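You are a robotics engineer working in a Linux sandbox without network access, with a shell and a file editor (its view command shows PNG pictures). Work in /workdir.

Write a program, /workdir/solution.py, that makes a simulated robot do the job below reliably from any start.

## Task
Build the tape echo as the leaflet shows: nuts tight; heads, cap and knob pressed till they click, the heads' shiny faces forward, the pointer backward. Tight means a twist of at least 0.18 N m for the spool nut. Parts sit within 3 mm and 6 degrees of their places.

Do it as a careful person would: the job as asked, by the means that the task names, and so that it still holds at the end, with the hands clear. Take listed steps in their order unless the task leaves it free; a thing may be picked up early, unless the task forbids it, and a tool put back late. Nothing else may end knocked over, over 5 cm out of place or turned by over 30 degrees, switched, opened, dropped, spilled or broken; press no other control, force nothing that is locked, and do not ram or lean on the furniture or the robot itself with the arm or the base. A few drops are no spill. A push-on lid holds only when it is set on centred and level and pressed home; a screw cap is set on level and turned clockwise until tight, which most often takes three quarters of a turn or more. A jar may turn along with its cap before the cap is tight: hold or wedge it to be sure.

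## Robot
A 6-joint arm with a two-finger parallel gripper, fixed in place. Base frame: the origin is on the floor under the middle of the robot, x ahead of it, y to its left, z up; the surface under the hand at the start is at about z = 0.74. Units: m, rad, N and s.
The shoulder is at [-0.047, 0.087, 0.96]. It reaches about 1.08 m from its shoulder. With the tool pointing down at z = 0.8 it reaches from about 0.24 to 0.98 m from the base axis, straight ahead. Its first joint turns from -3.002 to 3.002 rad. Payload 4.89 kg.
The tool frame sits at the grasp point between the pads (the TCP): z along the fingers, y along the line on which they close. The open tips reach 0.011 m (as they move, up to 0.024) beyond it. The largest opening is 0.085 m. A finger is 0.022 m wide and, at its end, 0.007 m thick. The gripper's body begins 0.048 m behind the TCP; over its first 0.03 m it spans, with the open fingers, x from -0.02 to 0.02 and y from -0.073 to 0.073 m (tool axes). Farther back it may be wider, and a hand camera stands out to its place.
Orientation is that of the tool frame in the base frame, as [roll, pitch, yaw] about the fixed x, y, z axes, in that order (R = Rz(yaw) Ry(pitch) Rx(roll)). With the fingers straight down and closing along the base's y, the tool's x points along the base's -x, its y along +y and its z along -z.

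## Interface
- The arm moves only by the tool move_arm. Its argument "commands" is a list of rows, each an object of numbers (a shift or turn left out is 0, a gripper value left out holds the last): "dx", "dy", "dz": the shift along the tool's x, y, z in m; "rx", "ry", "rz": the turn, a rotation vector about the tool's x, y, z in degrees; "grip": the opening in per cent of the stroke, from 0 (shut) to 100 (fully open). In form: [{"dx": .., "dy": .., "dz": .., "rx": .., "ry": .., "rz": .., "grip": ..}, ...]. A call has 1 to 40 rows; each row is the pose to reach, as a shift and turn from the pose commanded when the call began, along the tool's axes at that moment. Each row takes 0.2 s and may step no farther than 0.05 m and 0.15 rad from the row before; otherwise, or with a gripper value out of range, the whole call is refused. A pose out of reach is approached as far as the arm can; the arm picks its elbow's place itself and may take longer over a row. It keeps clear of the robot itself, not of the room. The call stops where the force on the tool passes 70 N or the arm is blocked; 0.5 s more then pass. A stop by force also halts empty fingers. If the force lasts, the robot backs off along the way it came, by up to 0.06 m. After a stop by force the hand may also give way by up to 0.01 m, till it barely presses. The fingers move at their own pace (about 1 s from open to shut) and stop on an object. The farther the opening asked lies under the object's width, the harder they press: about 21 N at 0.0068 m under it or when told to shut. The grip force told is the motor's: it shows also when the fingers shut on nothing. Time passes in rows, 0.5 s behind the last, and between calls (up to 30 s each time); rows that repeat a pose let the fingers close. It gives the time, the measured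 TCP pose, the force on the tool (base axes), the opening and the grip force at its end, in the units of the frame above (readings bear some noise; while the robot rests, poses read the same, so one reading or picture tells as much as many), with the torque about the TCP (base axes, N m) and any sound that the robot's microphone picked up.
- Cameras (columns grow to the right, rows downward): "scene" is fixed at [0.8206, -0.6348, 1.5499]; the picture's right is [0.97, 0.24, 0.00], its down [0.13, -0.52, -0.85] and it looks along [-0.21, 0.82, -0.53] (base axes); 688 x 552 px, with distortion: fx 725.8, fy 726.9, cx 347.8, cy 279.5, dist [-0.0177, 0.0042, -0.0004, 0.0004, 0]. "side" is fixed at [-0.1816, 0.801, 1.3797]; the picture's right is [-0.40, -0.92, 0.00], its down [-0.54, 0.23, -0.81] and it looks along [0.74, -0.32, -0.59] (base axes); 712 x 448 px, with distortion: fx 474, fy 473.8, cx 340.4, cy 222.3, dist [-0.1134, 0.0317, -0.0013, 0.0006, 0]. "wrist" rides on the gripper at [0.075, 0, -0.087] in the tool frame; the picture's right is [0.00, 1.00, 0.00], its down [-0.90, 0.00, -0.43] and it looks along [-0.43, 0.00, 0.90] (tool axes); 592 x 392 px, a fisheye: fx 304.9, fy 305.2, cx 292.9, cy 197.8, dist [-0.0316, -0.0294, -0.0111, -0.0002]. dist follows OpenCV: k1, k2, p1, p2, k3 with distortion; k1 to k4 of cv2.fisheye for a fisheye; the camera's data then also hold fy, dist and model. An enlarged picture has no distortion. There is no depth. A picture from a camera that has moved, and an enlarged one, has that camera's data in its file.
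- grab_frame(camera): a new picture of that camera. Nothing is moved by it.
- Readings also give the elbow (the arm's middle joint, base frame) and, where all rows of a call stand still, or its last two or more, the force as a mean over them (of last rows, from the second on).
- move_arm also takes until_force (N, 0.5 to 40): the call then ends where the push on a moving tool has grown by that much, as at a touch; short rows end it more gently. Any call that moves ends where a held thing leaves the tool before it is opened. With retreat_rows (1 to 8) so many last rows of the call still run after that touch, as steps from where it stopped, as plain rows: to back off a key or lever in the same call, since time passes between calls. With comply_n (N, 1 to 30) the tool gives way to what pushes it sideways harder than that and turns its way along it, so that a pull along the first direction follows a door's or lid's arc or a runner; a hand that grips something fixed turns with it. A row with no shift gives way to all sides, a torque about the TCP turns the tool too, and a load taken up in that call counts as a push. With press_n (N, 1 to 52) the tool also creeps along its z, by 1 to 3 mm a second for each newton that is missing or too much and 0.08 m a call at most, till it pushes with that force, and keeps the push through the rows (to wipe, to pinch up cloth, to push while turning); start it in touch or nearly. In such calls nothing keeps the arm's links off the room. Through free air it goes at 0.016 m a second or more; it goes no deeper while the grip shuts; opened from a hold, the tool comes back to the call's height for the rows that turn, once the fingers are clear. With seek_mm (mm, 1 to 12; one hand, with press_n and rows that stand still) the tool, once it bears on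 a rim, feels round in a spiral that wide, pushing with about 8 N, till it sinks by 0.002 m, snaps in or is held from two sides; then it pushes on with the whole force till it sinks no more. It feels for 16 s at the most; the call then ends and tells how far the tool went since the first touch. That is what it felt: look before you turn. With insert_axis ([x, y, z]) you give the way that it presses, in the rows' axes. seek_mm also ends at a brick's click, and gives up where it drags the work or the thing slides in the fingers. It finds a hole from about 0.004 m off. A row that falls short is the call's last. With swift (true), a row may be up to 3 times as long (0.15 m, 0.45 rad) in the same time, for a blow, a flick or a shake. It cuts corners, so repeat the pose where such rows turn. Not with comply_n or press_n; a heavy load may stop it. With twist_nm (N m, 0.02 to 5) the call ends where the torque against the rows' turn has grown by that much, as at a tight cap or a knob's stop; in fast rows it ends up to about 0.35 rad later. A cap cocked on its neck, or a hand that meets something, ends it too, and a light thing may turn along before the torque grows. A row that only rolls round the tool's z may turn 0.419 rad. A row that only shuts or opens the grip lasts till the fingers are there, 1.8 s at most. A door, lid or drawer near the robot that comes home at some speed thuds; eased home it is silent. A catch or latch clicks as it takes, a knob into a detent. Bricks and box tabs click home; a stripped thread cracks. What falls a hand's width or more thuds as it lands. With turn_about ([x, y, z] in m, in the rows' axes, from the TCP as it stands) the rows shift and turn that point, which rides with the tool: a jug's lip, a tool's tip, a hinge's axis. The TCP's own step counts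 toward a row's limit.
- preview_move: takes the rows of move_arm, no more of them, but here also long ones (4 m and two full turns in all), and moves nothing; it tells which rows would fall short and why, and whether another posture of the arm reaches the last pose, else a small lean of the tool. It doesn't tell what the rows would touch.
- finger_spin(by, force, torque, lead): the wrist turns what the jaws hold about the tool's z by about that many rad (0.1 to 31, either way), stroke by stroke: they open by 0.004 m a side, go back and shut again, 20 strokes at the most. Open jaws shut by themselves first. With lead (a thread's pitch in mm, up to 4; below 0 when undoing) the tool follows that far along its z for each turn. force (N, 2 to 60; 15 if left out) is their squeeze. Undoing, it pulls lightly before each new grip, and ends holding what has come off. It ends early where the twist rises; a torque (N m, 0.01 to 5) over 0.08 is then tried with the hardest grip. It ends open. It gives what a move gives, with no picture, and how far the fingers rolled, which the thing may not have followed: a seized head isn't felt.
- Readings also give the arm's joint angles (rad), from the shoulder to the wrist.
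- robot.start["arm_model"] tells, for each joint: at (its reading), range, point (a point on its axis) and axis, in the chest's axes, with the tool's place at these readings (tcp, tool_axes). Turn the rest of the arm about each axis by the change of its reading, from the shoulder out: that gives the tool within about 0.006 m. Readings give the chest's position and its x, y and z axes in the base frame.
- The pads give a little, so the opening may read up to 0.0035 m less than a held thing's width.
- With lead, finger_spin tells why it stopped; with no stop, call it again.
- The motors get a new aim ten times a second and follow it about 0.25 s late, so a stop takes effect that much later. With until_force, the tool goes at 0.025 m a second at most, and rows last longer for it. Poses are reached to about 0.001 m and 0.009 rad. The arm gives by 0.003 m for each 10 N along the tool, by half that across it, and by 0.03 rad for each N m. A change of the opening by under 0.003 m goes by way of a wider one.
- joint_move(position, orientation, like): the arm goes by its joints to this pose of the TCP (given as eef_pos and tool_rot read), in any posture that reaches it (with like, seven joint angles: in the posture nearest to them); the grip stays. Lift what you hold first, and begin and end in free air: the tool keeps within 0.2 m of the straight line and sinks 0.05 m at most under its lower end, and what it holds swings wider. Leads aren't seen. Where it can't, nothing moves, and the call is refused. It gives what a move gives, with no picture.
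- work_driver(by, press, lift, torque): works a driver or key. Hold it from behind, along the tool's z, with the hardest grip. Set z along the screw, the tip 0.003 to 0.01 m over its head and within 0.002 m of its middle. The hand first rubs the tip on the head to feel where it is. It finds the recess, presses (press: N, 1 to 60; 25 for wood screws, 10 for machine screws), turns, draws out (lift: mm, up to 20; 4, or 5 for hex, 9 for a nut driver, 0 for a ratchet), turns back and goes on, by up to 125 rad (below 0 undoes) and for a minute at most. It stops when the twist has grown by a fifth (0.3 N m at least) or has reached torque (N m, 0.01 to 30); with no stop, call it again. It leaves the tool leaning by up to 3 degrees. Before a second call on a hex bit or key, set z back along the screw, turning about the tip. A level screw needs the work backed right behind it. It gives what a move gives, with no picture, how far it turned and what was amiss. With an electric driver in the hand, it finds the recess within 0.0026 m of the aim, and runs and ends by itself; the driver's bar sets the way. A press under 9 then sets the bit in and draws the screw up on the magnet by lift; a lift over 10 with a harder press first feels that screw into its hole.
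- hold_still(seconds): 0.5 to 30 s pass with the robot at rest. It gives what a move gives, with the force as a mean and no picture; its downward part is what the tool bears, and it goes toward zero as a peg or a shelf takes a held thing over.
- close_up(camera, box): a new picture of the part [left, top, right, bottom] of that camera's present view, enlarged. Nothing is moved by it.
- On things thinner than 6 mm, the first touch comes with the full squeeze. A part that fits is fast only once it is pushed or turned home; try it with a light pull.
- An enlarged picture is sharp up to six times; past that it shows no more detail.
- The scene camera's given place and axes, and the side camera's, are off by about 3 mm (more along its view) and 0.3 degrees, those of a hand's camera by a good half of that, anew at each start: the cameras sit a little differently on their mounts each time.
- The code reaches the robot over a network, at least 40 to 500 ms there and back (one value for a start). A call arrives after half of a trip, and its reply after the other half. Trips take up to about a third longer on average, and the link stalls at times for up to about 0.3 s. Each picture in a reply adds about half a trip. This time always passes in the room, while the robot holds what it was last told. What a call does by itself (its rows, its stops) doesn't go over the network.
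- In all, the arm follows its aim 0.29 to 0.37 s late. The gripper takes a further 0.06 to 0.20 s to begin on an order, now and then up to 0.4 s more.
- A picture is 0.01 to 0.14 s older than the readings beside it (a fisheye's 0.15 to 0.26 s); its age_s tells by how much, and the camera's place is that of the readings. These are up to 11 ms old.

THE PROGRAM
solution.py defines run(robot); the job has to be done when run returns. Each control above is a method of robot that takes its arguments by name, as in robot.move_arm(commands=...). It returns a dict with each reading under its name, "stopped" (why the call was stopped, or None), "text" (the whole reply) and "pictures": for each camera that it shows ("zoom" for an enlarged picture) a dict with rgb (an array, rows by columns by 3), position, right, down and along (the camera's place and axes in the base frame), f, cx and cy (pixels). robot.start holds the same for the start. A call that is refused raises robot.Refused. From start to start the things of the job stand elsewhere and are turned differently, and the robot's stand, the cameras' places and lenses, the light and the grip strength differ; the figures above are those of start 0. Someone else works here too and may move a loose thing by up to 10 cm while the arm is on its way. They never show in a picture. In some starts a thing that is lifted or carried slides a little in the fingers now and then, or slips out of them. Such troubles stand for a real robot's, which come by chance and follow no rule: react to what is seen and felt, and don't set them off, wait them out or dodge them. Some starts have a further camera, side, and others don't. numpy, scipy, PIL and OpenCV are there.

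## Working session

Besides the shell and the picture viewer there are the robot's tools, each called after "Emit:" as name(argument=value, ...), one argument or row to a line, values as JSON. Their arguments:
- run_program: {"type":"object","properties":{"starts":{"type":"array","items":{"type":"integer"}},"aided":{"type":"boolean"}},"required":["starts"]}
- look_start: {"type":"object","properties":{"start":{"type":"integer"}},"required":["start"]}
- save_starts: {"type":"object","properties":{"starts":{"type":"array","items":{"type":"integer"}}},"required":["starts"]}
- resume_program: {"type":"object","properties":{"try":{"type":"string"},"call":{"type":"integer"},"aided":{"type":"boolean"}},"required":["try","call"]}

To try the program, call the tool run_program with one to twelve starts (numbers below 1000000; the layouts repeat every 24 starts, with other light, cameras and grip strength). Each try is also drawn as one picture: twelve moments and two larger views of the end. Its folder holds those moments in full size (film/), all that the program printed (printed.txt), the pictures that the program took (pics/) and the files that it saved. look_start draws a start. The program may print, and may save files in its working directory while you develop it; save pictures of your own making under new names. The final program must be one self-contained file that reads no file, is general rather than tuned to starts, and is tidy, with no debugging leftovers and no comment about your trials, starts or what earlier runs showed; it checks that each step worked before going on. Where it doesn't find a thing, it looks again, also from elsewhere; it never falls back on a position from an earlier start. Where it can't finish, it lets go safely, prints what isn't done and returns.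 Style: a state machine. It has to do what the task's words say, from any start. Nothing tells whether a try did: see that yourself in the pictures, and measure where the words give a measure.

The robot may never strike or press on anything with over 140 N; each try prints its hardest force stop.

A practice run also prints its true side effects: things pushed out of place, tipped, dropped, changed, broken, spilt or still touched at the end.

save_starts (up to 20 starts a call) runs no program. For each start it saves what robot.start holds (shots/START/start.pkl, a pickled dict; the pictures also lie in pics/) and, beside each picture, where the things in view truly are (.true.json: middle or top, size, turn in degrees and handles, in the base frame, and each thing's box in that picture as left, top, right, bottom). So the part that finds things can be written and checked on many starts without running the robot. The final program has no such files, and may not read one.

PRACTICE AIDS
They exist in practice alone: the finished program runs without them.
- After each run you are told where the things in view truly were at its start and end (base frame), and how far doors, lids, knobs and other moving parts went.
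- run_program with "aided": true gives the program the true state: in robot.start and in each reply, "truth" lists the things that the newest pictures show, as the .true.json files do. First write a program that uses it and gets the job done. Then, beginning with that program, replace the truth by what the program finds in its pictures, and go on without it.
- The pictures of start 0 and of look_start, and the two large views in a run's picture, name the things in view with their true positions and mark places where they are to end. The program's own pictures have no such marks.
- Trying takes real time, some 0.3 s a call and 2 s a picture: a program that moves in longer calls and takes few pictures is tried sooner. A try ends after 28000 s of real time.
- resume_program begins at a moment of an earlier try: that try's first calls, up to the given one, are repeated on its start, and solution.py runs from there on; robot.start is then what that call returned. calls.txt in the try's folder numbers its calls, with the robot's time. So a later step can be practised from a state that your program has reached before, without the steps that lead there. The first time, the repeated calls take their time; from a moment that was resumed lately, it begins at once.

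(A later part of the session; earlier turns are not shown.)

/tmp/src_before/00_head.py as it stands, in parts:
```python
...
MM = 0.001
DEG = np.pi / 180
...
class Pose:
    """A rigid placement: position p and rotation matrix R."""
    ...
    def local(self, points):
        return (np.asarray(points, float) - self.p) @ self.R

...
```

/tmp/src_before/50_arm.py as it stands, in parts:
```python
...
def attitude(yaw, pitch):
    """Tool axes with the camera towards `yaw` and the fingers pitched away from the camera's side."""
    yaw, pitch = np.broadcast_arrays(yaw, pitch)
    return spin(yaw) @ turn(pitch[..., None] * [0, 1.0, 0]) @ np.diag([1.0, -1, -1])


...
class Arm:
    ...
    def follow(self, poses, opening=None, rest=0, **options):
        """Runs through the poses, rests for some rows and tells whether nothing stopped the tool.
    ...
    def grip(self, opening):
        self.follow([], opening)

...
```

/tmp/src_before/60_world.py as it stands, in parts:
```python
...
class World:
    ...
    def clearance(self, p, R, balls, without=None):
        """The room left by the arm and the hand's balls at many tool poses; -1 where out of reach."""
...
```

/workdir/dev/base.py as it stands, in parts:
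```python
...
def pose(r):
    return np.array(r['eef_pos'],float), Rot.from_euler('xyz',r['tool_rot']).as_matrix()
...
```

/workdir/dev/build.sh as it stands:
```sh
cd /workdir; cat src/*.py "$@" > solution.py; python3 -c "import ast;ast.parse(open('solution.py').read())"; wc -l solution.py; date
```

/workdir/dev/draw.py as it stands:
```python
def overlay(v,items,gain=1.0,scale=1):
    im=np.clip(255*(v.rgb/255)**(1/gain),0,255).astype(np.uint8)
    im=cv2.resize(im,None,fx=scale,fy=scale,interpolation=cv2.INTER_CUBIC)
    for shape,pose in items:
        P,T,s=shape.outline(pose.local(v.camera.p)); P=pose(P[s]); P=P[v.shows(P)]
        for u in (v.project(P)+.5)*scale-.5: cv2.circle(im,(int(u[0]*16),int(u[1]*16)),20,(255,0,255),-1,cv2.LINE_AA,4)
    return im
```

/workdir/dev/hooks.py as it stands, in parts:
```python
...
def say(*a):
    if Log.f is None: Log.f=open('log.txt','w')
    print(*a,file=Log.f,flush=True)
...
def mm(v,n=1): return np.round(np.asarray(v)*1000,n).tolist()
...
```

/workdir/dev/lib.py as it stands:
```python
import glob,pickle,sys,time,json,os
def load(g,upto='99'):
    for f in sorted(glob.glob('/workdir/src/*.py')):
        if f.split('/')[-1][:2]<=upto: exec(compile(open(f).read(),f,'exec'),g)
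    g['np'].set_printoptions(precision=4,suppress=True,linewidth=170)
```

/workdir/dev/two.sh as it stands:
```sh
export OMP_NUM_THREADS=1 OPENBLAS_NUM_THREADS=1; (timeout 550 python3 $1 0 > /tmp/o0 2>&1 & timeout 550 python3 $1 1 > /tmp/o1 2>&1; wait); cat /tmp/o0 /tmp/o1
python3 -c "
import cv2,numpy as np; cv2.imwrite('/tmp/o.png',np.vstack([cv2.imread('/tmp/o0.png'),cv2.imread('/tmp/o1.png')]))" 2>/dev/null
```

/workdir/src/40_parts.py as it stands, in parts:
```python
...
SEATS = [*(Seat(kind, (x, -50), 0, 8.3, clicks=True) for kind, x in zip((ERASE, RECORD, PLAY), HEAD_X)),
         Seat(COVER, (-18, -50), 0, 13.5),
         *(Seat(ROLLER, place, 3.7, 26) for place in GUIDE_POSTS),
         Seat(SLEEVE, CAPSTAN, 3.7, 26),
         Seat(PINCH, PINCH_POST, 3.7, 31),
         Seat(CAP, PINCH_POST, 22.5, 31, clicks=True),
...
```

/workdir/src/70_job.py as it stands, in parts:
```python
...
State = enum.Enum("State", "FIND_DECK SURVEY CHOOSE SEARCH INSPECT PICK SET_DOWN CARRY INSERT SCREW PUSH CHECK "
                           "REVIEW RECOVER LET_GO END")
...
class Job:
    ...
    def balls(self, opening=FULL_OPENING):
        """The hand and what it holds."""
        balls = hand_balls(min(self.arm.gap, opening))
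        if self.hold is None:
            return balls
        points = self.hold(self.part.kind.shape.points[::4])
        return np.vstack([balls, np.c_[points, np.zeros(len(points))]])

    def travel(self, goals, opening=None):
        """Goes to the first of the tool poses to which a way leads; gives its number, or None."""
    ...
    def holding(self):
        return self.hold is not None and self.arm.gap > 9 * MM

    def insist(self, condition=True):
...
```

```bash
cd /workdir; cat dev/hooks.py dev/mock.py dev/pics.py dev/replay.py
```

```text
# ======== practice-only logging
import pickle, time, traceback
class Log:
    f=None; pk=None; job=None; truth={}; t0=time.time(); n=0; state=''; t=0
def say(*a):
    if Log.f is None: Log.f=open('log.txt','w')
    print(*a,file=Log.f,flush=True)
def keep(**d):
    if Log.pk is None: Log.pk=open('log.pkl','wb')
    pickle.dump(d,Log.pk); Log.pk.flush()
def PP(p): return None if p is None else (p.p,p.R)
def mm(v,n=1): return np.round(np.asarray(v)*1000,n).tolist()
def show(part):
    w=Log.job.world; m=part.middle(); s='%s sc %.2f w %.3f at %s tilt %.1f yaw %.1f'%(part.kind.name,part.score,part.weight,mm(w.deck.local(m)),part.pose.tilt()/DEG,heading(w.deck.R.T@part.pose.R[:,0])/DEG)
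    T=[t for t in Log.truth if t['name']==part.kind.name]
    if T:
        t=min(T,key=lambda t:norm(m-t['centre'])); s+=' | err %s true tilt %s yaw %.0f'%(mm(m-t['centre']),t['tilt'],wrap(t['yaw']*DEG-heading(w.deck.R[:,0]))/DEG)
    return s
class Spy:
    def __init__(s,robot): s.r=robot; s.start=robot.start; s.Refused=robot.Refused
    def __getattr__(s,name):
        def call(**kw):
            try: r=getattr(s.r,name)(**kw)
            except s.Refused as e: say('    REFUSED',name,e); print('REFUSED',Log.state,str(e)[:200]); raise
            if r.get('truth'): Log.truth=r['truth']
            if 'eef_pos' in r:
                Log.t=r['t']; w=Log.job.world; p=np.array(r['eef_pos']); o={k:(len(v) if k=='commands' else np.round(v,2).tolist()) for k,v in kw.items()}
                extra=[l[:110] for l in r['text'].split('\n') if not l.startswith(('joint','elbow','chest','truth','tool_rot','eef','ft_f','torque','finger_gap','gripper','t:','mean force'))]
                say('    %.1f'%r['t'],name[:5],*['%s=%s'%(k[:5],v) for k,v in o.items()],'->',mm(w.deck.local(p) if w else p),'F',r.get('mean force',r['ft_force']),'Tz',r['torque'][2],'gap %.1f'%(r['finger_gap']*1000),'g',r['gripper_force'],'q6 %.2f'%r['joint angles'][6],' | '.join(extra))
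            elif 'zoom' in r['pictures']: Log.pic=r['pictures']['zoom']
            return r
        return call
def _wrap(owner,name,after):
    f=owner[name] if isinstance(owner,dict) else getattr(owner,name)
    def g(*a,**k):
        r=f(*a,**k); after(r,*a,**k); return r
    owner.__setitem__(name,g) if isinstance(owner,dict) else setattr(owner,name,g)
def _pic(view,job,point,radius,*a,**k):
    Log.n+=1; view.n=Log.n; w=job.world
    keep(what='pic',n=Log.n,state=Log.state,t=Log.t,pic=dict(Log.pic,rgb=cv2.imencode('.jpg',Log.pic['rgb'],[cv2.IMWRITE_JPEG_QUALITY,97])[1]),tool=PP(job.arm.pose),gap=job.arm.gap,mount=PP(job.mount),white=job.white,deck=PP(w.deck),point=point,truth=Log.truth,
         hold=PP(job.hold),part=job.part and (job.part.kind.name,PP(job.part.pose)),seat=job.seat and SEATS.index(job.seat),loose=[(p.kind.name,PP(p.pose)) for p in w.loose],fitted=[(p.kind.name,PP(p.pose)) for p in w.fitted])
    say('    picture',Log.n)
def _res(tag,part):
    say('  ',tag,show(part)); keep(what='fit',n=Log.n,tag=tag,kind=part.kind.name,pose=PP(part.pose),score=part.score)
_wrap(Job,'picture',_pic)
_wrap(globals(),'find_parts',lambda r,*a,**k:[_res('found',p) for p in r])
_wrap(globals(),'on_post',lambda r,*a,**k:_res('on_post',r))
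def _hand(r,kind,tool,hold,view):
    _res('in_hand',r); h=tool.inverse()@r.pose; say('     change',mm(h(kind.shape.middle)-hold(kind.shape.middle)),(turn_of(h.R@hold.R.T)/DEG).round(1).tolist())
_wrap(globals(),'in_hand',_hand)
def _rec(r,kinds,*a):
    if Log.state.startswith('INSPECT') and a[-1]==0.8: [_res('recognise',p) for p in r[:2]]
_wrap(globals(),'recognise',_rec)
_wrap(globals(),'refit',lambda r,*a:[_res('fresh',p) for p in r[:1] if Log.state.startswith('PICK')])
_wrap(globals(),'calibrate',lambda r,*a:say('   calibrated',r[0].p.round(4),heading(r[0].R[:,0])/DEG,mm(r[1].p),mm(turn_of(r[1].R)),[round(support(DECK_MARKS,r[0],[v],.8*MM)[0],2) for v in a[3]]))
def _grasps(f):
    def g(world,part,*a,**k):
        for x in f(world,part,*a,**k):
            say('   grasp direct',x.direct,'tool tilt %.0f'%(np.arccos(min(1,-x.tool.R[2,2]))/DEG),'tip',mm(x.hold.inverse()(UP*tip_depth(x.width))),'width',mm(x.width),'open',mm(x.opening),'goal',mm(world.deck.local(x.tool.p))); yield x
    return g
grasps=_grasps(grasps)
def run(robot):
    job=Log.job=Job(Spy(robot)); trace=[]
    for st in State:
        if st is not State.END:
            def wrapped(f=getattr(job,st.name.lower()),st=st):
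                Log.state='%s %s'%(st.name,job.seat.kind.name if job.seat else ''); say(Log.state,'[real %.0f s, robot %.0f s]'%(time.time()-Log.t0,Log.t))
                if st is State.CHOOSE: trace.append('|')
                else: trace.append(st.name[:3].lower() if st.name in 'INSPECT PICK CARRY INSERT CHECK'.split() else st.name)
                return f()
            setattr(job,st.name.lower(),wrapped)
    if 'prepare' in globals(): prepare(job,robot)
    try: job.run()
    except Exception: print(traceback.format_exc()[-900:]); say(traceback.format_exc())
    print(' '.join(trace).replace('ins pic car ins che','.').replace(' | ',' ')[-700:],'real %.0f s'%(time.time()-Log.t0))
# kinematic stand-in for the robot with truth-fed vision: exercises the state machine only
exec(open('/workdir/dev/layouts.py').read())
class Mock:
    class Refused(Exception): pass
    def __init__(s,n,slip=0,shove=0,seed=0):
        s.w,_,s.start=layout(n); s.parts=s.w.loose; s.rng=np.random.default_rng(seed+n); s.slip,s.shove=slip,shove
        s.cmd=Pose(s.start['eef_pos'],Rotation.from_euler('xyz',s.start['tool_rot']).as_matrix()); s.gap=s.want=.085; s.held=None; s.calls=s.rows=s.pics=0; s.hits=[]; s.clicked=set(); s.state=''; s.turned={}
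    def reply(s,stopped=None,heard=None):
        return {'eef_pos':s.cmd.p+s.rng.normal(0,.0002,3),'tool_rot':Rotation.from_matrix(s.cmd.R).as_euler('xyz'),'ft_force':[0,0,0],'torque':[0,0,0],'finger_gap':s.gap,'gripper_force':0,'stopped':stopped,'heard':heard,'text':'','t':0}
    def seat_of(s,part):
        for seat in SEATS:
            if seat.kind is part.kind and norm((s.w.deck(seat.place.p)-part.middle())[:2])<.002 and part.kind.slant(part.pose.R,np.eye(3))<5*DEG: return seat
    def low(s,part):
        seat=s.seat_of(part); h=part.pose(part.kind.hull)
        if seat: return h[:,2].min()-s.w.deck(seat.place.p)[2]-(max(0,.007-s.turned.get(part,0)/6283) if seat.screws else 0)
        return (h[:,2]-floor_under(s.w.deck,h)).min()
    def drop(s,part,wild=False):
        k=part.kind; mid=part.middle()
        if not s.seat_of(part):
            if wild:
                for _ in range(500):
                    m=mid+np.r_[s.rng.normal(0,.05,2),0]; ring=m+np.array(circle(k.shape.radius/MM+3,0))*MM
                    R=spin(s.rng.uniform(0,6.3))@k.rests[s.rng.integers(len(k.rests))]
                    if np.ptp(floor_under(s.w.deck,ring))==0 and on_bench(s.w.deck,ring-UP*(m[2]-.76),0).all() and all(o is part or norm((o.middle()-m)[:2])>o.kind.shape.radius+k.shape.radius for o in s.parts) and POSTS.distance(s.w.deck.local(m)*(1,1,0)+.003*UP)>k.shape.radius: break
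                mid=m
            else:
                R=part.pose.R; up=R[2]; i=np.abs(up*(1,1,1.3)).argmax(); a=R[:,i]*np.sign(up[i])
                if len(k.shape.cylinders) and i!=2: a=unit(UP-R[:,2]*R[2,2])
                R=swing(a,UP)@R
            part.pose=Pose(mid-R@k.shape.middle,R)
        part.pose=part.pose.moved(-UP*s.low(part)); s.held=None
    def move_arm(s,commands,until_force=None,press_n=None,twist_nm=None,**kw):
        s.calls+=1; base=prev=s.cmd; poses=[]; assert 1<=len(commands)<=40
        for r in commands:
            p=base@Pose([r.get(k,0) for k in('dx','dy','dz')],turn([r.get(k,0)*DEG for k in('rx','ry','rz')])); d=prev.inverse()@p; rv=turn_of(d.R)
            assert norm(d.p)<=.05 and norm(rv)<=(.419 if norm(d.p)<1e-6 and norm(rv[:2])<1e-5 else .15),('step',s.state,d.p,rv)
            poses.append(p); prev=p
        heard=None
        for r,p in zip(commands,poses):
            s.rows+=1
            if not np.isfinite(s.w.kinematics.solve(p.p,p.R)).all(): s.hits.append((s.state,'reach')); return s.reply('out of reach')
            last=s.cmd; s.cmd=p; s.want=r.get('grip',s.want/.00085)*.00085
            if s.held and s.want>s.gap: s.drop(s.held)
            if not s.held:
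                for part in s.parts:
                    h=p.local(part.pose(part.kind.hull)); i=(np.abs(h[:,0])<.011)&(h[:,2]<tip_depth(s.gap)-.0005)&(h[:,2]>-.015)&(np.abs(h[:,1])<s.gap/2+.001)
                    if i.any() and s.want<np.ptp(h[i,1]) and s.want<s.gap:
                        s.held=part; s.gap=np.ptp(h[i,1]); s.hold=(p.inverse()@part.pose).moved([0,-(h[i,1].max()+h[i,1].min())/2,0]); break
                else: s.gap=s.want
            if s.held:
                s.held.pose=p@s.hold; low=s.low(s.held); seat=s.seat_of(s.held)
                if twist_nm and seat:
                    s.turned[s.held]=s.turned.get(s.held,0)+turn_of(last.R.T@p.R)[2]
                    if s.turned[s.held]>44: return s.reply('twist')
                elif low<-.0005 and p.p[2]<last.p[2]-1e-4:
                    s.cmd=p.moved(-low*UP); s.held.pose=s.cmd@s.hold
                    if not until_force: s.hits.append((s.state,'held part down',round(low*1000,1)))
                    return s.reply('force','snap' if seat and seat.clicks else None)
                if low>.01 and s.rng.random()<s.slip: part=s.held; s.drop(part,True); s.gap=s.want; print('   mock: slip',part.kind.name,(s.w.deck.local(part.middle())/MM).round(),round(part.pose.tilt()/DEG)); return s.reply('left the tool')
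            b=hand_balls(s.gap); room=s.w.room(p(b[:,:3])[None],b[:,3],s.held)[0]
            if room<-.0012: s.hits.append((s.state,round(room*1000,1)))
            if not s.held and s.rng.random()<s.shove:
                part=min([o for o in s.parts if not s.seat_of(o)],key=lambda o:norm(o.middle()-p.p),default=None)
                if part and norm(part.middle()-p.p)>.1: s.drop(part,True); print('   mock: moved',part.kind.name,(s.w.deck.local(part.middle())/MM).round(),round(part.pose.tilt()/DEG))
        return s.reply()
    def close_up(s,camera,box):
        s.pics+=1; cam=s.cmd@CAMERA; lens=s.start['pictures']['wrist']; c=(np.array(box[:2])+box[2:])/2-(lens['cx'],lens['cy']); th=norm(c)/305
        R=cam.R@swing(UP,np.r_[np.sin(th)*unit(c),np.cos(th)]); f=20/np.tan(max(box[2]-box[0],box[3]-box[1])/610)
        return {'pictures':{'zoom':dict(rgb=np.zeros((40,40,3),'u1'),position=cam.p,right=R[:,0],down=R[:,1],along=R[:,2],f=f,cx=20,cy=20)}}
    def hold_still(s,seconds): s.calls+=1; return s.reply()
    def finger_spin(s,**kw):
        s.calls+=1
        if s.held: s.drop(s.held)
        s.gap=s.want=.034; return s.reply('twist')
def copy(part):
    p=Part(part.kind,part.pose); p.score=p.weight=.7; return p
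def visible(part,views): return any(v.shows(part.pose(part.kind.hull[::20]),0).mean()>.5 for v in views)
def play(n,**kw):
    m=Mock(n,**kw); G=globals()
    G['find_deck']=lambda v:m.w.deck; G['calibrate']=lambda sh,pose,mount,*a:(pose,mount); G['support']=lambda *a:(1,1)
    G['find_parts']=lambda wanted,views,deck,known=(),on_deck=False:[copy(p) for p in m.parts if p.kind in wanted and visible(p,views) and not any(map(p.overlaps,known)) and (on_deck or p.middle()[2]<deck.p[2])]
    G['recognise']=lambda kinds,views,point,deck,e:[copy(p) for p in m.parts if p.kind in kinds and norm(p.middle()-point)<p.kind.shape.radius and views]
    G['refit']=lambda kind,pose,views,deck,l:[copy(p) for p in m.parts if p.kind is kind and norm(p.middle()-pose(kind.shape.middle))<.004]
    G['in_hand']=lambda kind,tool,hold,view:copy(m.held) if m.held else Part(kind,tool@hold)
    G['on_post']=lambda seat,deck,views:next((copy(p) for p in m.parts if m.seat_of(p) is seat),Part(seat.kind,deck@seat.place))
    job=Job(m); trace=[]
    for st in State:
        if st is not State.END:
            def wrapped(f=getattr(job,st.name.lower()),st=st):
                m.state=(job.seat and job.seat.kind.name,st.name); trace.append(st.name[:5]); return f()
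            setattr(job,st.name.lower(),wrapped)
    t0=time.time(); job.run()
    ok=sum(bool(m.seat_of(p)) and abs(m.low(p))<.001 and p.kind.angle(p.pose.R,m.w.deck.R)<6*DEG for p in m.parts)
    print(n,'seated',ok,'calls',m.calls,'rows',m.rows,'pics',m.pics,'cpu %.0f'%(time.time()-t0),dict(collections.Counter(trace)) if ok<15 or os.environ.get('V') else '','HITS' if m.hits else '',m.hits[:4]); sys.stdout.flush()
    if ok<15 or os.environ.get('T'): print(' '.join(trace).replace('INSPE PICK CARRY INSER CHECK','.').replace(' CHOOS ',' | ')[-1500:])
NS=[int(a) for a in os.environ.get('NS','').split()] or list(range(24))
for n in NS[int(sys.argv[1])::2]: play(n,slip=float(os.environ.get('SLIP',0)),shove=float(os.environ.get('SHOVE',0)),seed=int(os.environ.get('SEED',0)))
"""usage: pics.py RUN n n n ... -> /tmp/p.png"""
import pickle,cv2,numpy as np,sys
def load(run):
    f=open(f'/workdir/runs/{run}/log.pkl','rb'); L=[]
    try:
        while 1: L.append(pickle.load(f))
    except Exception: pass
    return L
if __name__=='__main__':
    L=load(sys.argv[1]); ims=[]
    for n in map(int,sys.argv[2:]):
        d=[d for d in L if d['what']=='pic' and d['n']==n][0]
        im=cv2.imdecode(d['pic']['rgb'],1)[...,::-1]; h,w=im.shape[:2]; s=480/max(h,w)
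        im=cv2.resize(im,(int(w*s),int(h*s))); t=np.zeros((480,480,3),np.uint8); t[:im.shape[0],:im.shape[1]]=im
        cv2.putText(t,str(n)+' '+d['state'],(5,18),0,0.55,(0,255,255),1); ims.append(t)
    while len(ims)%3: ims.append(0*ims[0])
    cv2.imwrite('/tmp/p.png',np.vstack([np.hstack(ims[i:i+3]) for i in range(0,len(ims),3)]))
# views from the log.pkl of hooks.py runs
exec(open('/workdir/dev/det.py').read())
from pics import load as load_log
def view_of(d):
    pic=dict(d['pic'],rgb=cv2.imdecode(d['pic']['rgb'],1)); v=View(pic,Pose(*d['mount']),d['white']); deck=Pose(*d['deck'])
    v.screens=[(BENCH,deck),(POSTS,deck),(LEAFLET,deck@LEAFLET_FOOT),(finger_shape(d['gap']),Pose(*d['tool']))]+[(BYNAME[n].shape,Pose(*p)) for n,p in d['fitted']]
    v.d=d; v.deck=deck
    return v
```

```bash
cd /workdir; sh dev/build.sh; NS="0 2 5 17" SLIP=0.01 SHOVE=0.005 T=1 sh dev/two.sh dev/mock.py 2>&1 | cut -c1-900
```

```text
1817 solution.py
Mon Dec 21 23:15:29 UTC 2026
   mock: moved erase head [  30. -211.  -51.] 180
   mock: slip guide roller [-112.  -12.   12.] 0
   mock: slip guide roller [112. -13.  12.] 0
   mock: slip pinch roller [208.  11. -35.] 90
   mock: slip pinch roller [ 66. -47.  12.] 180
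   mock: slip roller cap [341.  -1. -41.] 90
   mock: moved spool nut [-252.   72.  -37.] 90
   mock: slip spool nut [  82. -303.  -49.] 90
   mock: slip spool nut [  67. -324.  -49.] 90
   mock: slip spool nut [  24. -131.  -49.] 90
   mock: moved speed knob [437.  -1. -48.] 90
   mock: moved speed knob [481. -25. -48.] 90
0 seated 15 calls 382 rows 3263 pics 184 cpu 63   []
FIND_ SURVE | INSPE PICK SET_D INSPE PICK SET_D . | . | . | . | . | INSPE PICK CARRY RECOV CHECK | INSPE PICK CARRY INSER RECOV CHECK | . | INSPE PICK CARRY RECOV | SEARC INSPE PICK SET_D INSPE PICK CARRY INSER RECOV CHECK | INSPE PICK CARRY RECOV | SEARC INSPE PICK SET_D . | . | . | INSPE PICK INSPE | INSPE PICK CARRY RECOV | SEARC INSPE PICK SET_D RECOV | SEARC INSPE PICK SET_D RECOV | SEARC INSPE PICK SET_D INSPE PICK CARRY INSER SCREW CHECK | INSPE PICK SET_D INSPE PICK CARRY INSER SCREW CHECK | INSPE | INSPE | INSPE PICK SET_D . | REVIE
   mock: moved play head [  42. -147.  -53.] 90
   mock: moved guide roller [271. -35. -39.] 90
   mock: moved guide roller [307.  -0. -39.] 90
   mock: slip record head [-194.   55.  -41.] 90
   mock: slip record head [-130. -143.  -53.] 90
   mock: moved record head [-108. -149.  -53.] 90
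   mock: slip play head [ 12. -50.  11.] 0
   mock: slip guide roller [302. -18. -39.] 90
   mock: slip guide roller [306.  79. -39.] 90
   mock: slip guide roller [198.  -2. -39.] 90
   mock: slip pinch roller [325. -62. -35.] 90
   mock: moved empty spool [ 212. -141.  -55.] 0
   mock: slip full spool [-245.   70.  -43.] 0
   mock: slip empty spool [78. 46. 12.] 0
   mock: moved spool nut [ 138. -195.  -49.] 90
5 seated 15 calls 444 rows 3780 pics 206 cpu 68  HITS [(('play head', 'PUSH'), np.float64(-2.3)), (('play head', 'PUSH'), np.float64(-2.3)), (('play head', 'PUSH'), np.float64(-2.3)), (('play head', 'PUSH'), np.float64(-2.3))]
FIND_ SURVE | . | INSPE PICK SET_D INSPE PICK CARRY RECOV | SEARC INSPE PICK SET_D INSPE PICK CARRY RECOV | SEARC INSPE | INSPE PICK SET_D . | INSPE PICK SET_D INSPE PICK CARRY RECOV CHECK PUSH CHECK PUSH CHECK PUSH CHECK PICK CARRY INSER CHECK | . | INSPE PICK SET_D RECOV | SEARC INSPE PICK RECOV | SEARC INSPE PICK SET_D . | . | INSPE PICK SET_D RECOV | SEARC INSPE PICK SET_D . | . | INSPE PICK SET_D INSPE PICK CARRY RECOV | SEARC INSPE PICK SET_D . | . | INSPE PICK SET_D RECOV | SEARC . | INSPE PICK CARRY INSER RECOV CHECK | INSPE PICK CARRY INSER SCREW CHECK | INSPE | INSPE PICK SET_D INSPE PICK CARRY INSER SCREW CHECK | . | REVIE
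   mock: moved capstan sleeve [ 213. -127.  -54.] 90
   mock: slip play head [ 13. -50.  11.] 0
   mock: slip guide roller [-34.  27.  11.] 90
   mock: slip guide roller [ 396. -150.  -51.] 90
   mock: moved guide roller [ 456. -205.  -51.] 90
   mock: slip guide roller [ 478. -159.  -51.] 90
   mock: moved guide roller [ 460. -114.  -51.] 90
   mock: slip guide roller [ 402. -135.  -51.] 90
   mock: moved guide roller [ 383. -237.  -51.] 90
   mock: moved spool nut [ 238. -167.  -49.] 90
   mock: slip guide roller [ 233. -202.  -51.] 90
   mock: slip guide roller [ 143. -258.  -51.] 90
   mock: slip guide roller [112. -12.  12.] 0
   mock: slip capstan sleeve [ 206. -184.  -54.] 90
   mock: slip pinch roller [334.  84. -35.] 90
   mock: slip pinch roller [349. -35. -35.] 90
   mock: moved roller cap [ -25. -189.  -53.] 90
   mock: moved roller cap [  23. -269.  -53.] 90
   mock: moved spool nut [ 277. -170.  -49.] 90
   mock: moved speed knob [398. 115. -53.] 0
   mock: moved speed knob [458. 163. -48.] 90
   mock: moved speed knob [412. 155. -48.] 90
2 seated 15 calls 472 rows 4153 pics 243 cpu 78  HITS [(('play head', 'PUSH'), np.float64(-2.1)), (('play head', 'PUSH'), np.float64(-2.1)), (('play head', 'PUSH'), np.float64(-2.1)), (('play head', 'PUSH'), np.float64(-2.1))]
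FIND_ SURVE | . | . | INSPE PICK CARRY RECOV CHECK PUSH CHECK | . | INSPE PICK CARRY RECOV | SEARC INSPE PICK SET_D . | INSPE PICK RECOV | SEARC INSPE | . | INSPE PICK SET_D RECOV | SEARC INSPE PICK INSPE | INSPE PICK SET_D RECOV | SEARC INSPE PICK INSPE | SEARC INSPE PICK SET_D INSPE PICK CARRY RECOV | SEARC INSPE PICK SET_D INSPE PICK RECOV | SEARC INSPE PICK SET_D INSPE PICK CARRY INSER RECOV CHECK | INSPE PICK SET_D INSPE PICK CARRY RECOV | SEARC INSPE PICK SET_D . | INSPE PICK CARRY RECOV | SEARC INSPE PICK SET_D RECOV | SEARC INSPE PICK SET_D . | INSPE | INSPE | INSPE PICK SET_D . | . | . | INSPE PICK CARRY INSER SCREW CHECK | INSPE | INSPE | INSPE PICK SET_D INSPE PICK CARRY INSER SCREW CHECK | INSPE | INSPE PICK SET_D . | REVIE
   mock: moved speed knob [196. -60. -36.] 90
   mock: moved empty spool [ 109. -216.  -55.] 0
   mock: moved record head [-440.  -14.  -53.] 90
   mock: slip record head [-450.   -7.  -51.] 0
   mock: slip head cover [-238.   21.  -33.] 90
   mock: moved head cover [-239.   18.  -36.] 180
   mock: moved head cover [-238.    5.  -36.] 0
   mock: slip guide roller [112. -12.  12.] 0
   mock: moved roller cap [271.  91. -41.] 90
   mock: slip roller cap [291. 208. -53.] 90
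   mock: moved speed knob [202. -49. -36.] 90
   mock: moved full spool [-376.  163.  -55.] 0
   mock: slip spool nut [-78.  46.  32.] 0
   mock: moved speed knob [191.  61. -36.] 90
   mock: moved speed knob [254.  57. -41.] 180
   mock: slip speed knob [250. -20. -36.] 90
17 seated 15 calls 439 rows 3570 pics 221 cpu 69   []
FIND_ SURVE | . | INSPE | INSPE PICK RECOV | SEARC . | . | INSPE PICK CARRY RECOV | SEARC INSPE PICK RECOV | SEARC INSPE PICK RECOV | SEARC INSPE PICK RECOV | SEARC INSPE PICK RECOV | SEARC INSPE PICK RECOV | SEARC INSPE PICK RECOV | SEARC INSPE PICK RECOV | SEARC INSPE PICK RECOV | SEARC INSPE PICK RECOV | SEARC INSPE PICK RECOV | SEARC . | . | . | INSPE PICK CARRY INSER RECOV CHECK | . | INSPE PICK SET_D . | INSPE | INSPE PICK RECOV | SEARC INSPE PICK SET_D RECOV SET_D RECOV SET_D . | INSPE | . | . | INSPE PICK CARRY RECOV CHECK SCREW CHECK | INSPE PICK CARRY INSER SCREW CHECK | INSPE | INSPE PICK SET_D RECOV | SEARC INSPE PICK SET_D . | REVIE
```

```bash
cd /workdir; python3 - <<'E'
import re
s=open('src/70_job.py').read()
s=s.replace("""        return self.hold is not None and self.arm.gap > 9 * MM
""","""        return self.hold is not None and self.arm.gap > min(9 * MM, self.grasp.width / 2)
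""")
open('src/70_job.py','w').write(s)
E
cat dev/det.py dev/layouts.py; ls runs | tail -8; grep -n "thud" -B6 -A3 runs/020_start5/log.txt | cut -c1-220 | head -80
```

```text
import sys; sys.path.insert(0,'/workdir/dev')
from lib import *; load(globals()); exec(open('/workdir/dev/data.py').read()); exec(open('/workdir/dev/draw.py').read()); from mont import mont
KINDS=[ERASE,RECORD,PLAY,COVER,ROLLER,SLEEVE,PINCH,CAP,FULL_SPOOL,EMPTY_SPOOL,NUT,KNOB]
KIT=[s.kind for s in SEATS]
BYNAME={k.name:k for k in KINDS}
RUNS=sorted(glob.glob('/workdir/runs/014*')+glob.glob('/workdir/runs/015*'))
def setup(d):
    rec=load_run(d); deck=rec['deck']
    g=np.stack(np.meshgrid(np.arange(-120,121,8),np.arange(-80,81,8),0),-1).reshape(-1,3)*MM
    vs=[View(p,rec['mount']) for p in rec['pics'] if p['tag']=='deck']
    white=np.median(np.vstack([v.colours(deck(g))[v.shows(deck(g))] for v in vs]),0)
    for p in rec['pics']:
        v=p['view']=View(p,rec['mount'],white)
        v.screens=[(BENCH,deck),(LEAFLET,deck@LEAFLET_FOOT),(finger_shape(p['gap']),Pose(*p['tool']))]
    return rec
def err(f,t):
    tl=f.pose.tilt()/DEG
    if len(f.kind.same)>1 and f.kind.round: tl=min(tl,180-tl); tt=min(t['tilt'],180-t['tilt'])
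    else: tt=t['tilt']
    y=0
    if not f.kind.round and not (f.kind is KNOB and t['tilt']>60):
        y=wrap(heading(f.pose.R[:,0])-t['yaw']*DEG)
        if f.kind is COVER: y=wrap(2*y)/2
        if abs(f.pose.R[2,0])>0.9: y=0
    return norm(f.middle()-t['centre'])*1000,abs(tl-tt),abs(y/DEG)
exec(open('/workdir/dev/det.py').read())
DECKS=pickle.load(open('/workdir/dev/decks.pkl','rb'))
def layout(n):
    start=pickle.load(open(f'/workdir/shots/{n}/start.pkl','rb'))
    deck=Pose(DECKS[n][0],spin(DECKS[n][1])); T={}
    for f in glob.glob(f'/workdir/shots/{n}/pics/*.true.json'):
        for t in json.load(open(f))['things']: T.setdefault((t['name'],tuple(t['centre'])),t)
    parts=[]
    for t in T.values():
        if t['name'] not in BYNAME: continue
        k=BYNAME[t['name']]; c=np.array(t['centre']); R=spin(t['yaw']*DEG)
        if t['tilt']>60: R=R@turn([90*DEG,0,0])
        elif t['tilt']>2:
            best=1
            for a in np.arange(0,360,5)*DEG:
                R1=turn(t['tilt']*DEG*np.array([np.cos(a),np.sin(a),0]))@spin(t['yaw']*DEG)
                e=np.abs(Footing(k,deck,c).contacts(Pose(c-R1@k.shape.middle,R1))[2]).sum()
                if e<best: best,R=e,R1
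        pose=Pose(c-R@k.shape.middle,R); hull=pose(k.hull)
        pose=pose.moved(UP*(floor_under(deck,hull)-hull[:,2]).max()) if not 2<t['tilt']<60 else pose
        parts.append(Part(k,pose))
    kin=Kinematics(start); world=World(kin,deck); world.loose=parts
    q=kin.solve(np.array(start['eef_pos']),Rotation.from_euler('xyz',start['tool_rot']).as_matrix())
    return world,q,start
019_start14
019_start6
019_start7
019_start8
020_start12
020_start14
020_start23
020_start5
271-   fresh guide roller sc 0.84 w 0.581 at [418.0, -6.3, -53.5] tilt 0.0 yaw 44.9 | err [1.5, 0.2, 0.0] true tilt 0 yaw 125
272-    351.9 move_ comma=1 -> [418.5, -6.0, 19.5] F [0.4, -0.3, 0.0] Tz -0.01 gap 34.2 g 0.1 q6 -0.44 
273-    355.1 move_ comma=12 until=7 -> [417.9, -5.0, -31.3] F [-1.0, -0.9, 0.7] Tz 0.06 gap 34.2 g 0.1 q6 -0.43 
274-    356.5 move_ comma=1 -> [417.9, -5.0, -31.1] F [-0.03, -0.08, 0.18] Tz 0.01 gap 21.7 g 23.5 q6 -0.43 
275-    358.5 move_ comma=6 -> [417.7, -5.1, 19.0] F [0.2, -0.5, 0.1] Tz 0.0 gap 21.7 g 24.4 q6 -0.43 
276-CARRY guide roller [real 722 s, robot 358 s]
277:    361.8 move_ comma=19 -> [86.9, 43.9, 77.1] F [-1.7, 1.8, 1.0] Tz 0.02 gap 0.2 g 18.5 q6 -0.11 heard: thud | stopped in row 13: the held thing left the tool; the commanded pose is now the measured one
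278-RECOVER guide roller [real 727 s, robot 362 s]
279-    362.9 move_ comma=2 -> [91.3, 43.8, 75.5] F [-0.06, -0.02, 0.04] Tz 0.01 gap 0.2 g 18.5 q6 -0.11 
280-    364.3 move_ comma=1 -> [91.4, 43.7, 75.5] F [-0.08, 0.11, 0.0] Tz 0.0 gap 26.0 g 0.0 q6 -0.11 
--
810-   fresh spool nut sc 0.76 w 0.481 at [80.4, -182.1, -56.0] tilt 0.0 yaw 44.0 | err [1.5, 0.0, -0.5] true tilt 0 yaw 111
811-    1111.6 move_ comma=1 -> [79.5, -182.2, 15.1] F [-0.1, 0.0, -0.6] Tz 0.02 gap 38.8 g 0.0 q6 -0.14 
812-    1114.8 move_ comma=12 until=7 -> [80.0, -181.6, -34.5] F [-0.2, 0.5, -0.4] Tz -0.02 gap 38.8 g 0.1 q6 -0.14 
813-    1116.2 move_ comma=1 -> [80.0, -181.6, -34.5] F [-0.13, -0.15, 0.29] Tz 0.04 gap 25.0 g 23.9 q6 -0.14 
814-    1118.1 move_ comma=6 -> [80.2, -182.1, 15.6] F [0.3, -0.3, 0.0] Tz 0.0 gap 25.0 g 23.9 q6 -0.14 
815-CARRY spool nut [real 2033 s, robot 1118 s]
816:    1120.9 move_ comma=13 -> [-24.6, 1.8, 78.0] F [-1.7, 1.8, -1.8] Tz 0.0 gap 0.3 g 18.9 q6 0.41 heard: thud | stopped in row 10: the held thing left the tool; the commanded pose is now the measured one
817-RECOVER spool nut [real 2037 s, robot 1121 s]
818-    1122.0 move_ comma=2 -> [-20.7, 0.4, 79.2] F [0.02, -0.05, 0.45] Tz 0.0 gap 0.3 g 19.4 q6 0.40 
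819-    1123.5 move_ comma=1 -> [-20.7, 0.4, 79.2] F [-0.07, -0.07, 0.16] Tz -0.01 gap 30.0 g 0.0 q6 0.40 
```

```bash
cd /workdir; cat > dev/exp.py <<'E'


# ======== practice-only: let parts go on the way, to exercise the recovery
def prepare(job,robot):
    rng=np.random.default_rng(int(abs(robot.start['eef_pos'][0])*1e5+robot.start['pictures']['wrist']['f']*100)%100000)
    plan={i:int(rng.random()<0.4) for i in range(15)}; plan[9]=2; plan[14]=2; plan[12+rng.integers(2)]=1
    carry,let_go,search_plan=job.carry,job.let_go,job.search_plan
    def dropping():
        i=SEATS.index(job.seat); w=job.world
        if plan[i]>0 and job.hold is not None:
            plan[i]-=1; n=400
            a,b=job.arm.pose.p,w.deck(job.seat.place.p); p=a+(b-a)*rng.uniform(.35,1.0)+rng.normal(0,.008,(n,3)); p[:,2]=w.deck.p[2]+rng.uniform(.07,.085,n)
            R=attitude(rng.uniform(0,6.28,n),-rng.uniform(20,60,n)*DEG)
            ok=w.clearance(p,R,job.balls(),job.part)>.008
            if job.travel(Pose(p[k],R[k]) for k in np.flatnonzero(ok)) is not None:
                say('   LETTING FALL',job.seat.kind.name,mm(w.deck.local(job.arm.pose.p)))
                job.arm.grip(job.arm.gap+.02); job.arm.follow([],rest=3); job.arm.grip(0); raise Halted
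        return carry()
    def skipping():
        if job.holding() or not job.todo or job.seat is not job.todo[0]: return let_go()
        say('   GIVEUP',job.seat.name); print('GIVEUP',job.seat.name); job.unreviewed.remove(job.seat); job.todo.pop(0); job.unsearched=None; job.visits[job.seat,State.LET_GO]=0
        return State.CHOOSE
    job.carry,job.let_go=dropping,skipping
    job.search_plan=lambda:itertools.islice(search_plan(),22)
E
sh dev/build.sh dev/hooks.py dev/exp.py; python3 - <<'E'
import numpy as np
from scipy.spatial.transform import Rotation
# camera side for pitch sign
def turn(v): return Rotation.from_rotvec(v).as_matrix()
for pitch in(-.7,.7):
    R=turn([0,pitch,0])@np.diag([1.,-1,-1]); print(pitch,R@[.075,0,-.087],R[:,2])
E
```

```text
1918 solution.py
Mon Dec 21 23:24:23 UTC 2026
-0.7 [0.00131623 0.         0.1148576 ] [ 0.64421769  0.         -0.76484219]
0.7 [0.1134101  0.         0.01822494] [-0.64421769  0.         -0.76484219]
```

Emit:
run_program(
  starts=[1,19,21,15],
  aided=true,
)

```text
start 1: the program ran to its end; ended at 3502 s after 1116 calls; force stops 0; side effects: none; picture: runs/021_start1/film.png
truly, at the start (base frame, m): head cover middle [0.375, 0.728, 0.766], turned -45.0 degrees; guide roller middle [0.845, 0.442, 0.748], turned -145.0 degrees; guide roller middle [0.897, 0.424, 0.748], turned 57.0 degrees; guide roller middle [0.583, 0.354, 0.748], turned 178.0 degrees; capstan sleeve middle [0.524, 0.409, 0.749], turned 32.0 degrees; pinch roller middle [0.784, 0.344, 0.76], turned 4.0 degrees; full spool middle [0.464, 0.809, 0.755], turned 25.0 degrees; empty spool middle [0.655, 0.195, 0.746], turned -85.0 degrees; erase head middle [0.248, 0.739, 0.762], turned -40.0 degrees; record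 head middle [0.394, 0.853, 0.762], turned 101.0 degrees; play head middle [0.449, 0.428, 0.75], turned -44.0 degrees; roller cap middle [0.877, 0.268, 0.749], turned 31.0 degrees; spool nut middle [0.368, 0.799, 0.758], turned -34.0 degrees; spool nut middle [0.789, 0.433, 0.758], turned 21.0 degrees; speed knob middle [0.857, 0.382, 0.761], turned 87.0 degrees; tape echo deck middle [0.569, 0.541, 0.793], turned -45.0 degrees
truly, at the end (base frame, m): head cover middle [0.506, 0.498, 0.802], turned 45.0 degrees; guide roller middle [0.483, 0.612, 0.814], turned -91.0 degrees; guide roller middle [0.455, 0.566, 0.814], turned 153.0 degrees; guide roller middle [0.641, 0.454, 0.814], turned 174.0 degrees; capstan sleeve middle [0.583, 0.462, 0.815], turned -52.0 degrees; pinch roller middle [0.782, 0.328, 0.76], turned -39.0 degrees; full spool middle [0.466, 0.811, 0.755], turned 26.0 degrees; empty spool middle [0.655, 0.195, 0.746], turned -85.0 degrees; erase head middle [0.421, 0.52, 0.749], turned 72.0 degrees; record head middle [0.522, 0.519, 0.813], turned -45.0 degrees; play head middle [0.543, 0.498, 0.813], turned -45.0 degrees; roller cap middle [0.877, 0.268, 0.749], turned 31.0 degrees; spool nut middle [0.368, 0.8, 0.758], turned -34.0 degrees; spool nut middle [0.79, 0.433, 0.758], turned 21.0 degrees; speed knob middle [0.857, 0.383, 0.761], turned 87.0 degrees; tape echo deck middle [0.57, 0.542, 0.793], turned -45.0 degrees
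truly, parts that move: sliding door slides from 0 (shut) to 970 (open) mm: 970 at the start, 970 to 970 on the way, 970 at the end
GIVEUP erase head at -48, -50 mm on the deck
GIVEUP head cover at -18, -50 mm on the deck
GIVEUP capstan sleeve at 66, -22 mm on the deck
Not done: pinch roller at 66, -47 mm on the deck
Not done: roller cap at 66, -47 mm on the deck
Not done: full spool at -78, 46 mm on the deck
Not done: empty spool at 78, 46 mm on the deck
Not done: spool nut at -78, 46 mm on the deck
Not done: spool nut at 78, 46 mm on the deck
Not done: speed knob at 0, 50 mm on the deck
 SET_DOWN ins pic ins pic SET_DOWN ins pic ins pic SET_DOWN ins pic ins pic SET_DOWN ins pic ins pic SET_DOWN ins pic ins pic SET_DOWN ins pic ins pic SET_DOWN ins pic ins pic SET_DOWN ins pic ins pic SET_DOWN | ins pic RECOVER SEARCH ins pic SET_DOWN RECOVER SEARCH ins pic SET_DOWN . ins pic RECOVER SEARCH ins pic SET_DOWN . ins pic RECOVER che SEARCH . . . ins pic RECOVER che SEARCH ins SEARCH ins pic car ins car ins car ins car SET_DOWN ins pic car ins car ins car ins car SET_DOWN ins pic car ins car ins car ins car SET_DOWN ins pic car ins car ins car ins car SET_DOWN ins pic car ins car ins car ins car SET_DOWN ins pic car ins car ins car ins car SET_DOWN ins pic car ins LET_GO SET_DOWN real 6719 s

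start 19: the program ran to its end; ended at 1991 s after 768 calls; force stops 0; side effects: none; picture: runs/021_start19/film.png
truly, at the start (base frame, m): head cover middle [0.36, 0.857, 0.761], turned -16.0 degrees; guide roller middle [0.935, 0.367, 0.748], turned 18.0 degrees; guide roller middle [0.804, 0.206, 0.748], turned 69.0 degrees; guide roller middle [0.858, 0.331, 0.76], turned -114.0 degrees; capstan sleeve middle [0.773, 0.273, 0.761], turned 128.0 degrees; pinch roller middle [0.87, 0.241, 0.748], turned -113.0 degrees; full spool middle [0.504, 0.899, 0.746], turned -129.0 degrees; empty spool middle [0.725, 0.389, 0.758], turned -13.0 degrees; erase head middle [0.469, 0.482, 0.75], turned 136.0 degrees; record head middle [0.259, 0.788, 0.749], turned -46.0 degrees; play head middle [0.265, 0.699, 0.75], turned 30.0 degrees; roller cap middle [0.591, 0.4, 0.747], turned -96.0 degrees; spool nut middle [0.455, 0.743, 0.758], turned 178.0 degrees; spool nut middle [0.899, 0.514, 0.746], turned 158.0 degrees; speed knob middle [0.817, 0.409, 0.761], turned -118.0 degrees
truly, at the end (base frame, m): head cover middle [0.557, 0.555, 0.816], turned -45.0 degrees; guide roller middle [0.517, 0.647, 0.814], turned 51.0 degrees; guide roller middle [0.49, 0.601, 0.814], turned 64.0 degrees; guide roller middle [0.675, 0.49, 0.814], turned 84.0 degrees; capstan sleeve middle [0.636, 0.514, 0.815], turned 163.0 degrees; pinch roller middle [0.618, 0.497, 0.814], turned -128.0 degrees; full spool middle [0.582, 0.664, 0.814], turned -176.0 degrees; empty spool middle [0.692, 0.554, 0.814], turned -18.0 degrees; erase head middle [0.535, 0.575, 0.813], turned -45.0 degrees; record head middle [0.556, 0.554, 0.813], turned -45.0 degrees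; play head middle [0.578, 0.533, 0.813], turned -45.0 degrees; roller cap middle [0.618, 0.497, 0.831], turned -133.0 degrees; spool nut middle [0.582, 0.664, 0.827], turned 143.0 degrees; spool nut middle [0.67, 0.669, 0.758], turned -7.0 degrees; speed knob middle [0.64, 0.612, 0.815], turned -46.0 degrees; tape echo deck middle [0.604, 0.577, 0.793], turned -45.0 degrees
truly, parts that move: sliding door slides from 0 (shut) to 970 (open) mm: 970 at the start, 970 to 970 on the way, 970 at the end; iron heat dial turns from 0 (shut) to 270 (open) degrees: 0 at the start, 0 to 0 on the way, 0 at the end
GIVEUP spool nut at 78, 46 mm on the deck
FIND_DECK SURVEY ins pic RECOVER SEARCH ins pic SET_DOWN . ins pic SET_DOWN . . . . ins pic SET_DOWN . ins pic RECOVER SEARCH ins pic SET_DOWN . . . ins pic RECOVER SEARCH ins pic RECOVER SEARCH ins ins pic SET_DOWN . ins pic SET_DOWN . . ins pic SET_DOWN RECOVER SET_DOWN RECOVER SET_DOWN RECOVER SET_DOWN RECOVER SET_DOWN ins pic RECOVER che SEARCH ins ins pic car ins SCREW che ins SEARCH ins SEARCH ins SEARCH ins SEARCH ins SEARCH ins SEARCH ins SEARCH ins pic RECOVER SEARCH ins pic SET_DOWN ins pic RECOVER che SEARCH . REVIEW real 3559 s

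start 21: the program ran to its end; ended at 3368 s after 1231 calls; force stops 0; side effects: none; picture: runs/021_start21/film.png
truly, at the start (base frame, m): head cover middle [0.47, 0.64, 0.761], turned -21.0 degrees; guide roller middle [0.796, 0.106, 0.748], turned 130.0 degrees; guide roller middle [0.608, 0.274, 0.748], turned -24.0 degrees; guide roller middle [0.922, 0.298, 0.76], turned 6.0 degrees; capstan sleeve middle [0.97, 0.191, 0.761], turned 98.0 degrees; pinch roller middle [0.672, 0.247, 0.748], turned -22.0 degrees; full spool middle [0.619, 0.576, 0.758], turned -45.0 degrees; empty spool middle [1.005, 0.277, 0.754], turned 44.0 degrees; erase head middle [0.573, 0.511, 0.762], turned -20.0 degrees; record head middle [0.4, 0.496, 0.75], turned -38.0 degrees; play head middle [0.409, 0.527, 0.751], turned 139.0 degrees; roller cap middle [0.611, 0.334, 0.747], turned 178.0 degrees; spool nut middle [0.574, 0.677, 0.758], turned 103.0 degrees; spool nut middle [0.7, 0.176, 0.746], turned -103.0 degrees; speed knob middle [0.851, 0.274, 0.761], turned 57.0 degrees
truly, at the end (base frame, m): head cover middle [0.662, 0.377, 0.816], turned -45.0 degrees; guide roller middle [0.623, 0.47, 0.814], turned -168.0 degrees; guide roller middle [0.596, 0.423, 0.814], turned -39.0 degrees; guide roller middle [0.781, 0.312, 0.814], turned 92.0 degrees; capstan sleeve middle [0.742, 0.337, 0.815], turned 8.0 degrees; pinch roller middle [0.724, 0.319, 0.814], turned -25.0 degrees; full spool middle [0.56, 0.469, 0.78], turned 51.0 degrees; empty spool middle [0.799, 0.377, 0.814], turned 36.0 degrees; erase head middle [0.641, 0.398, 0.813], turned -44.0 degrees; record head middle [0.662, 0.377, 0.813], turned -45.0 degrees; play head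 middle [0.684, 0.355, 0.813], turned -45.0 degrees; roller cap middle [0.724, 0.319, 0.831], turned 84.0 degrees; spool nut middle [0.808, 0.451, 0.758], turned 21.0 degrees; spool nut middle [0.688, 0.487, 0.827], turned -88.0 degrees; speed knob middle [0.701, 0.386, 0.815], turned 40.0 degrees; tape echo leaflet middle [0.831, 0.52, 0.888], turned -45.0 degrees
truly, parts that move: sliding door slides from 0 (shut) to 970 (open) mm: 970 at the start, 970 to 970 on the way, 970 at the end
GIVEUP full spool at -78, 46 mm on the deck
GIVEUP spool nut at 78, 46 mm on the deck
GIVEUP speed knob at 0, 50 mm on the deck
s pic RECOVER che SEARCH ins pic SET_DOWN . ins pic RECOVER SEARCH ins pic SET_DOWN ins pic RECOVER SEARCH . ins pic car ins SCREW che ins pic RECOVER SEARCH ins pic ins pic SET_DOWN ins pic ins pic SET_DOWN ins pic ins pic SET_DOWN ins pic ins pic SET_DOWN ins pic ins pic SET_DOWN ins pic ins pic SET_DOWN ins pic ins pic SET_DOWN ins pic ins pic SET_DOWN ins pic ins pic SET_DOWN ins pic ins pic SET_DOWN ins pic ins pic SET_DOWN ins pic ins pic SET_DOWN | ins pic RECOVER SEARCH ins pic RECOVER che SEARCH ins pic ins pic ins pic ins pic ins pic ins pic ins pic ins pic ins pic ins pic ins pic ins pic ins pic ins pic ins pic ins pic ins pic ins pic ins pic ins pic ins pic ins pic ins pic REVIEW real 5721 s

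start 15: the program ran to its end; ended at 1723 s after 704 calls; force stops 0; side effects: none; picture: runs/021_start15/film.png
truly, at the start (base frame, m): head cover middle [0.31, 0.653, 0.761], turned 4.0 degrees; guide roller middle [0.93, 0.173, 0.748], turned -8.0 degrees; guide roller middle [0.537, 0.397, 0.748], turned 18.0 degrees; guide roller middle [0.595, 0.339, 0.748], turned 152.0 degrees; capstan sleeve middle [0.727, 0.266, 0.761], turned 29.0 degrees; pinch roller middle [0.95, 0.339, 0.748], turned 90.0 degrees; full spool middle [0.548, 0.647, 0.758], turned -45.0 degrees; empty spool middle [0.813, 0.288, 0.758], turned 71.0 degrees; erase head middle [0.567, 0.304, 0.75], turned -132.0 degrees; record head middle [0.491, 0.75, 0.762], turned 31.0 degrees; play head middle [0.358, 0.742, 0.751], turned -130.0 degrees; roller cap middle [0.938, 0.274, 0.759], turned -110.0 degrees; spool nut middle [0.514, 0.8, 0.746], turned -75.0 degrees; spool nut middle [0.864, 0.185, 0.758], turned -119.0 degrees; speed knob middle [0.661, 0.244, 0.749], turned 109.0 degrees; tape echo deck middle [0.64, 0.47, 0.793], turned -45.0 degrees
truly, at the end (base frame, m): head cover middle [0.592, 0.447, 0.816], turned -45.0 degrees; guide roller middle [0.551, 0.541, 0.814], turned 67.0 degrees; guide roller middle [0.525, 0.495, 0.814], turned -8.0 degrees; guide roller middle [0.71, 0.382, 0.814], turned 147.0 degrees; capstan sleeve middle [0.67, 0.408, 0.815], turned 147.0 degrees; pinch roller middle [0.653, 0.391, 0.814], turned -18.0 degrees; full spool middle [0.616, 0.558, 0.814], turned -5.0 degrees; empty spool middle [0.728, 0.447, 0.814], turned -136.0 degrees; erase head middle [0.57, 0.469, 0.813], turned -45.0 degrees; record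 head middle [0.591, 0.448, 0.813], turned -45.0 degrees; play head middle [0.612, 0.426, 0.813], turned -45.0 degrees; roller cap middle [0.653, 0.39, 0.831], turned 108.0 degrees; spool nut middle [0.727, 0.448, 0.827], turned -117.0 degrees; spool nut middle [0.617, 0.558, 0.827], turned -87.0 degrees; speed knob middle [0.675, 0.506, 0.815], turned -46.0 degrees; tape echo leaflet middle [0.761, 0.591, 0.888], turned -45.0 degrees
truly, parts that move: sliding door slides from 0 (shut) to 970 (open) mm: 970 at the start, 970 to 970 on the way, 970 at the end
FIND_DECK SURVEY . . ins pic SET_DOWN . . . . . ins pic RECOVER SEARCH ins pic SET_DOWN . ins pic RECOVER SEARCH . ins pic RECOVER SEARCH ins pic SET_DOWN ins pic RECOVER SEARCH . ins pic ins ins pic RECOVER che SEARCH . ins pic RECOVER SEARCH . ins pic RECOVER SEARCH ins pic ins pic SET_DOWN ins ins pic car ins SCREW che ins pic car ins SCREW che ins pic RECOVER SEARCH ins pic SET_DOWN ins pic SET_DOWN ins pic RECOVER SEARCH . REVIEW real 3028 s
```

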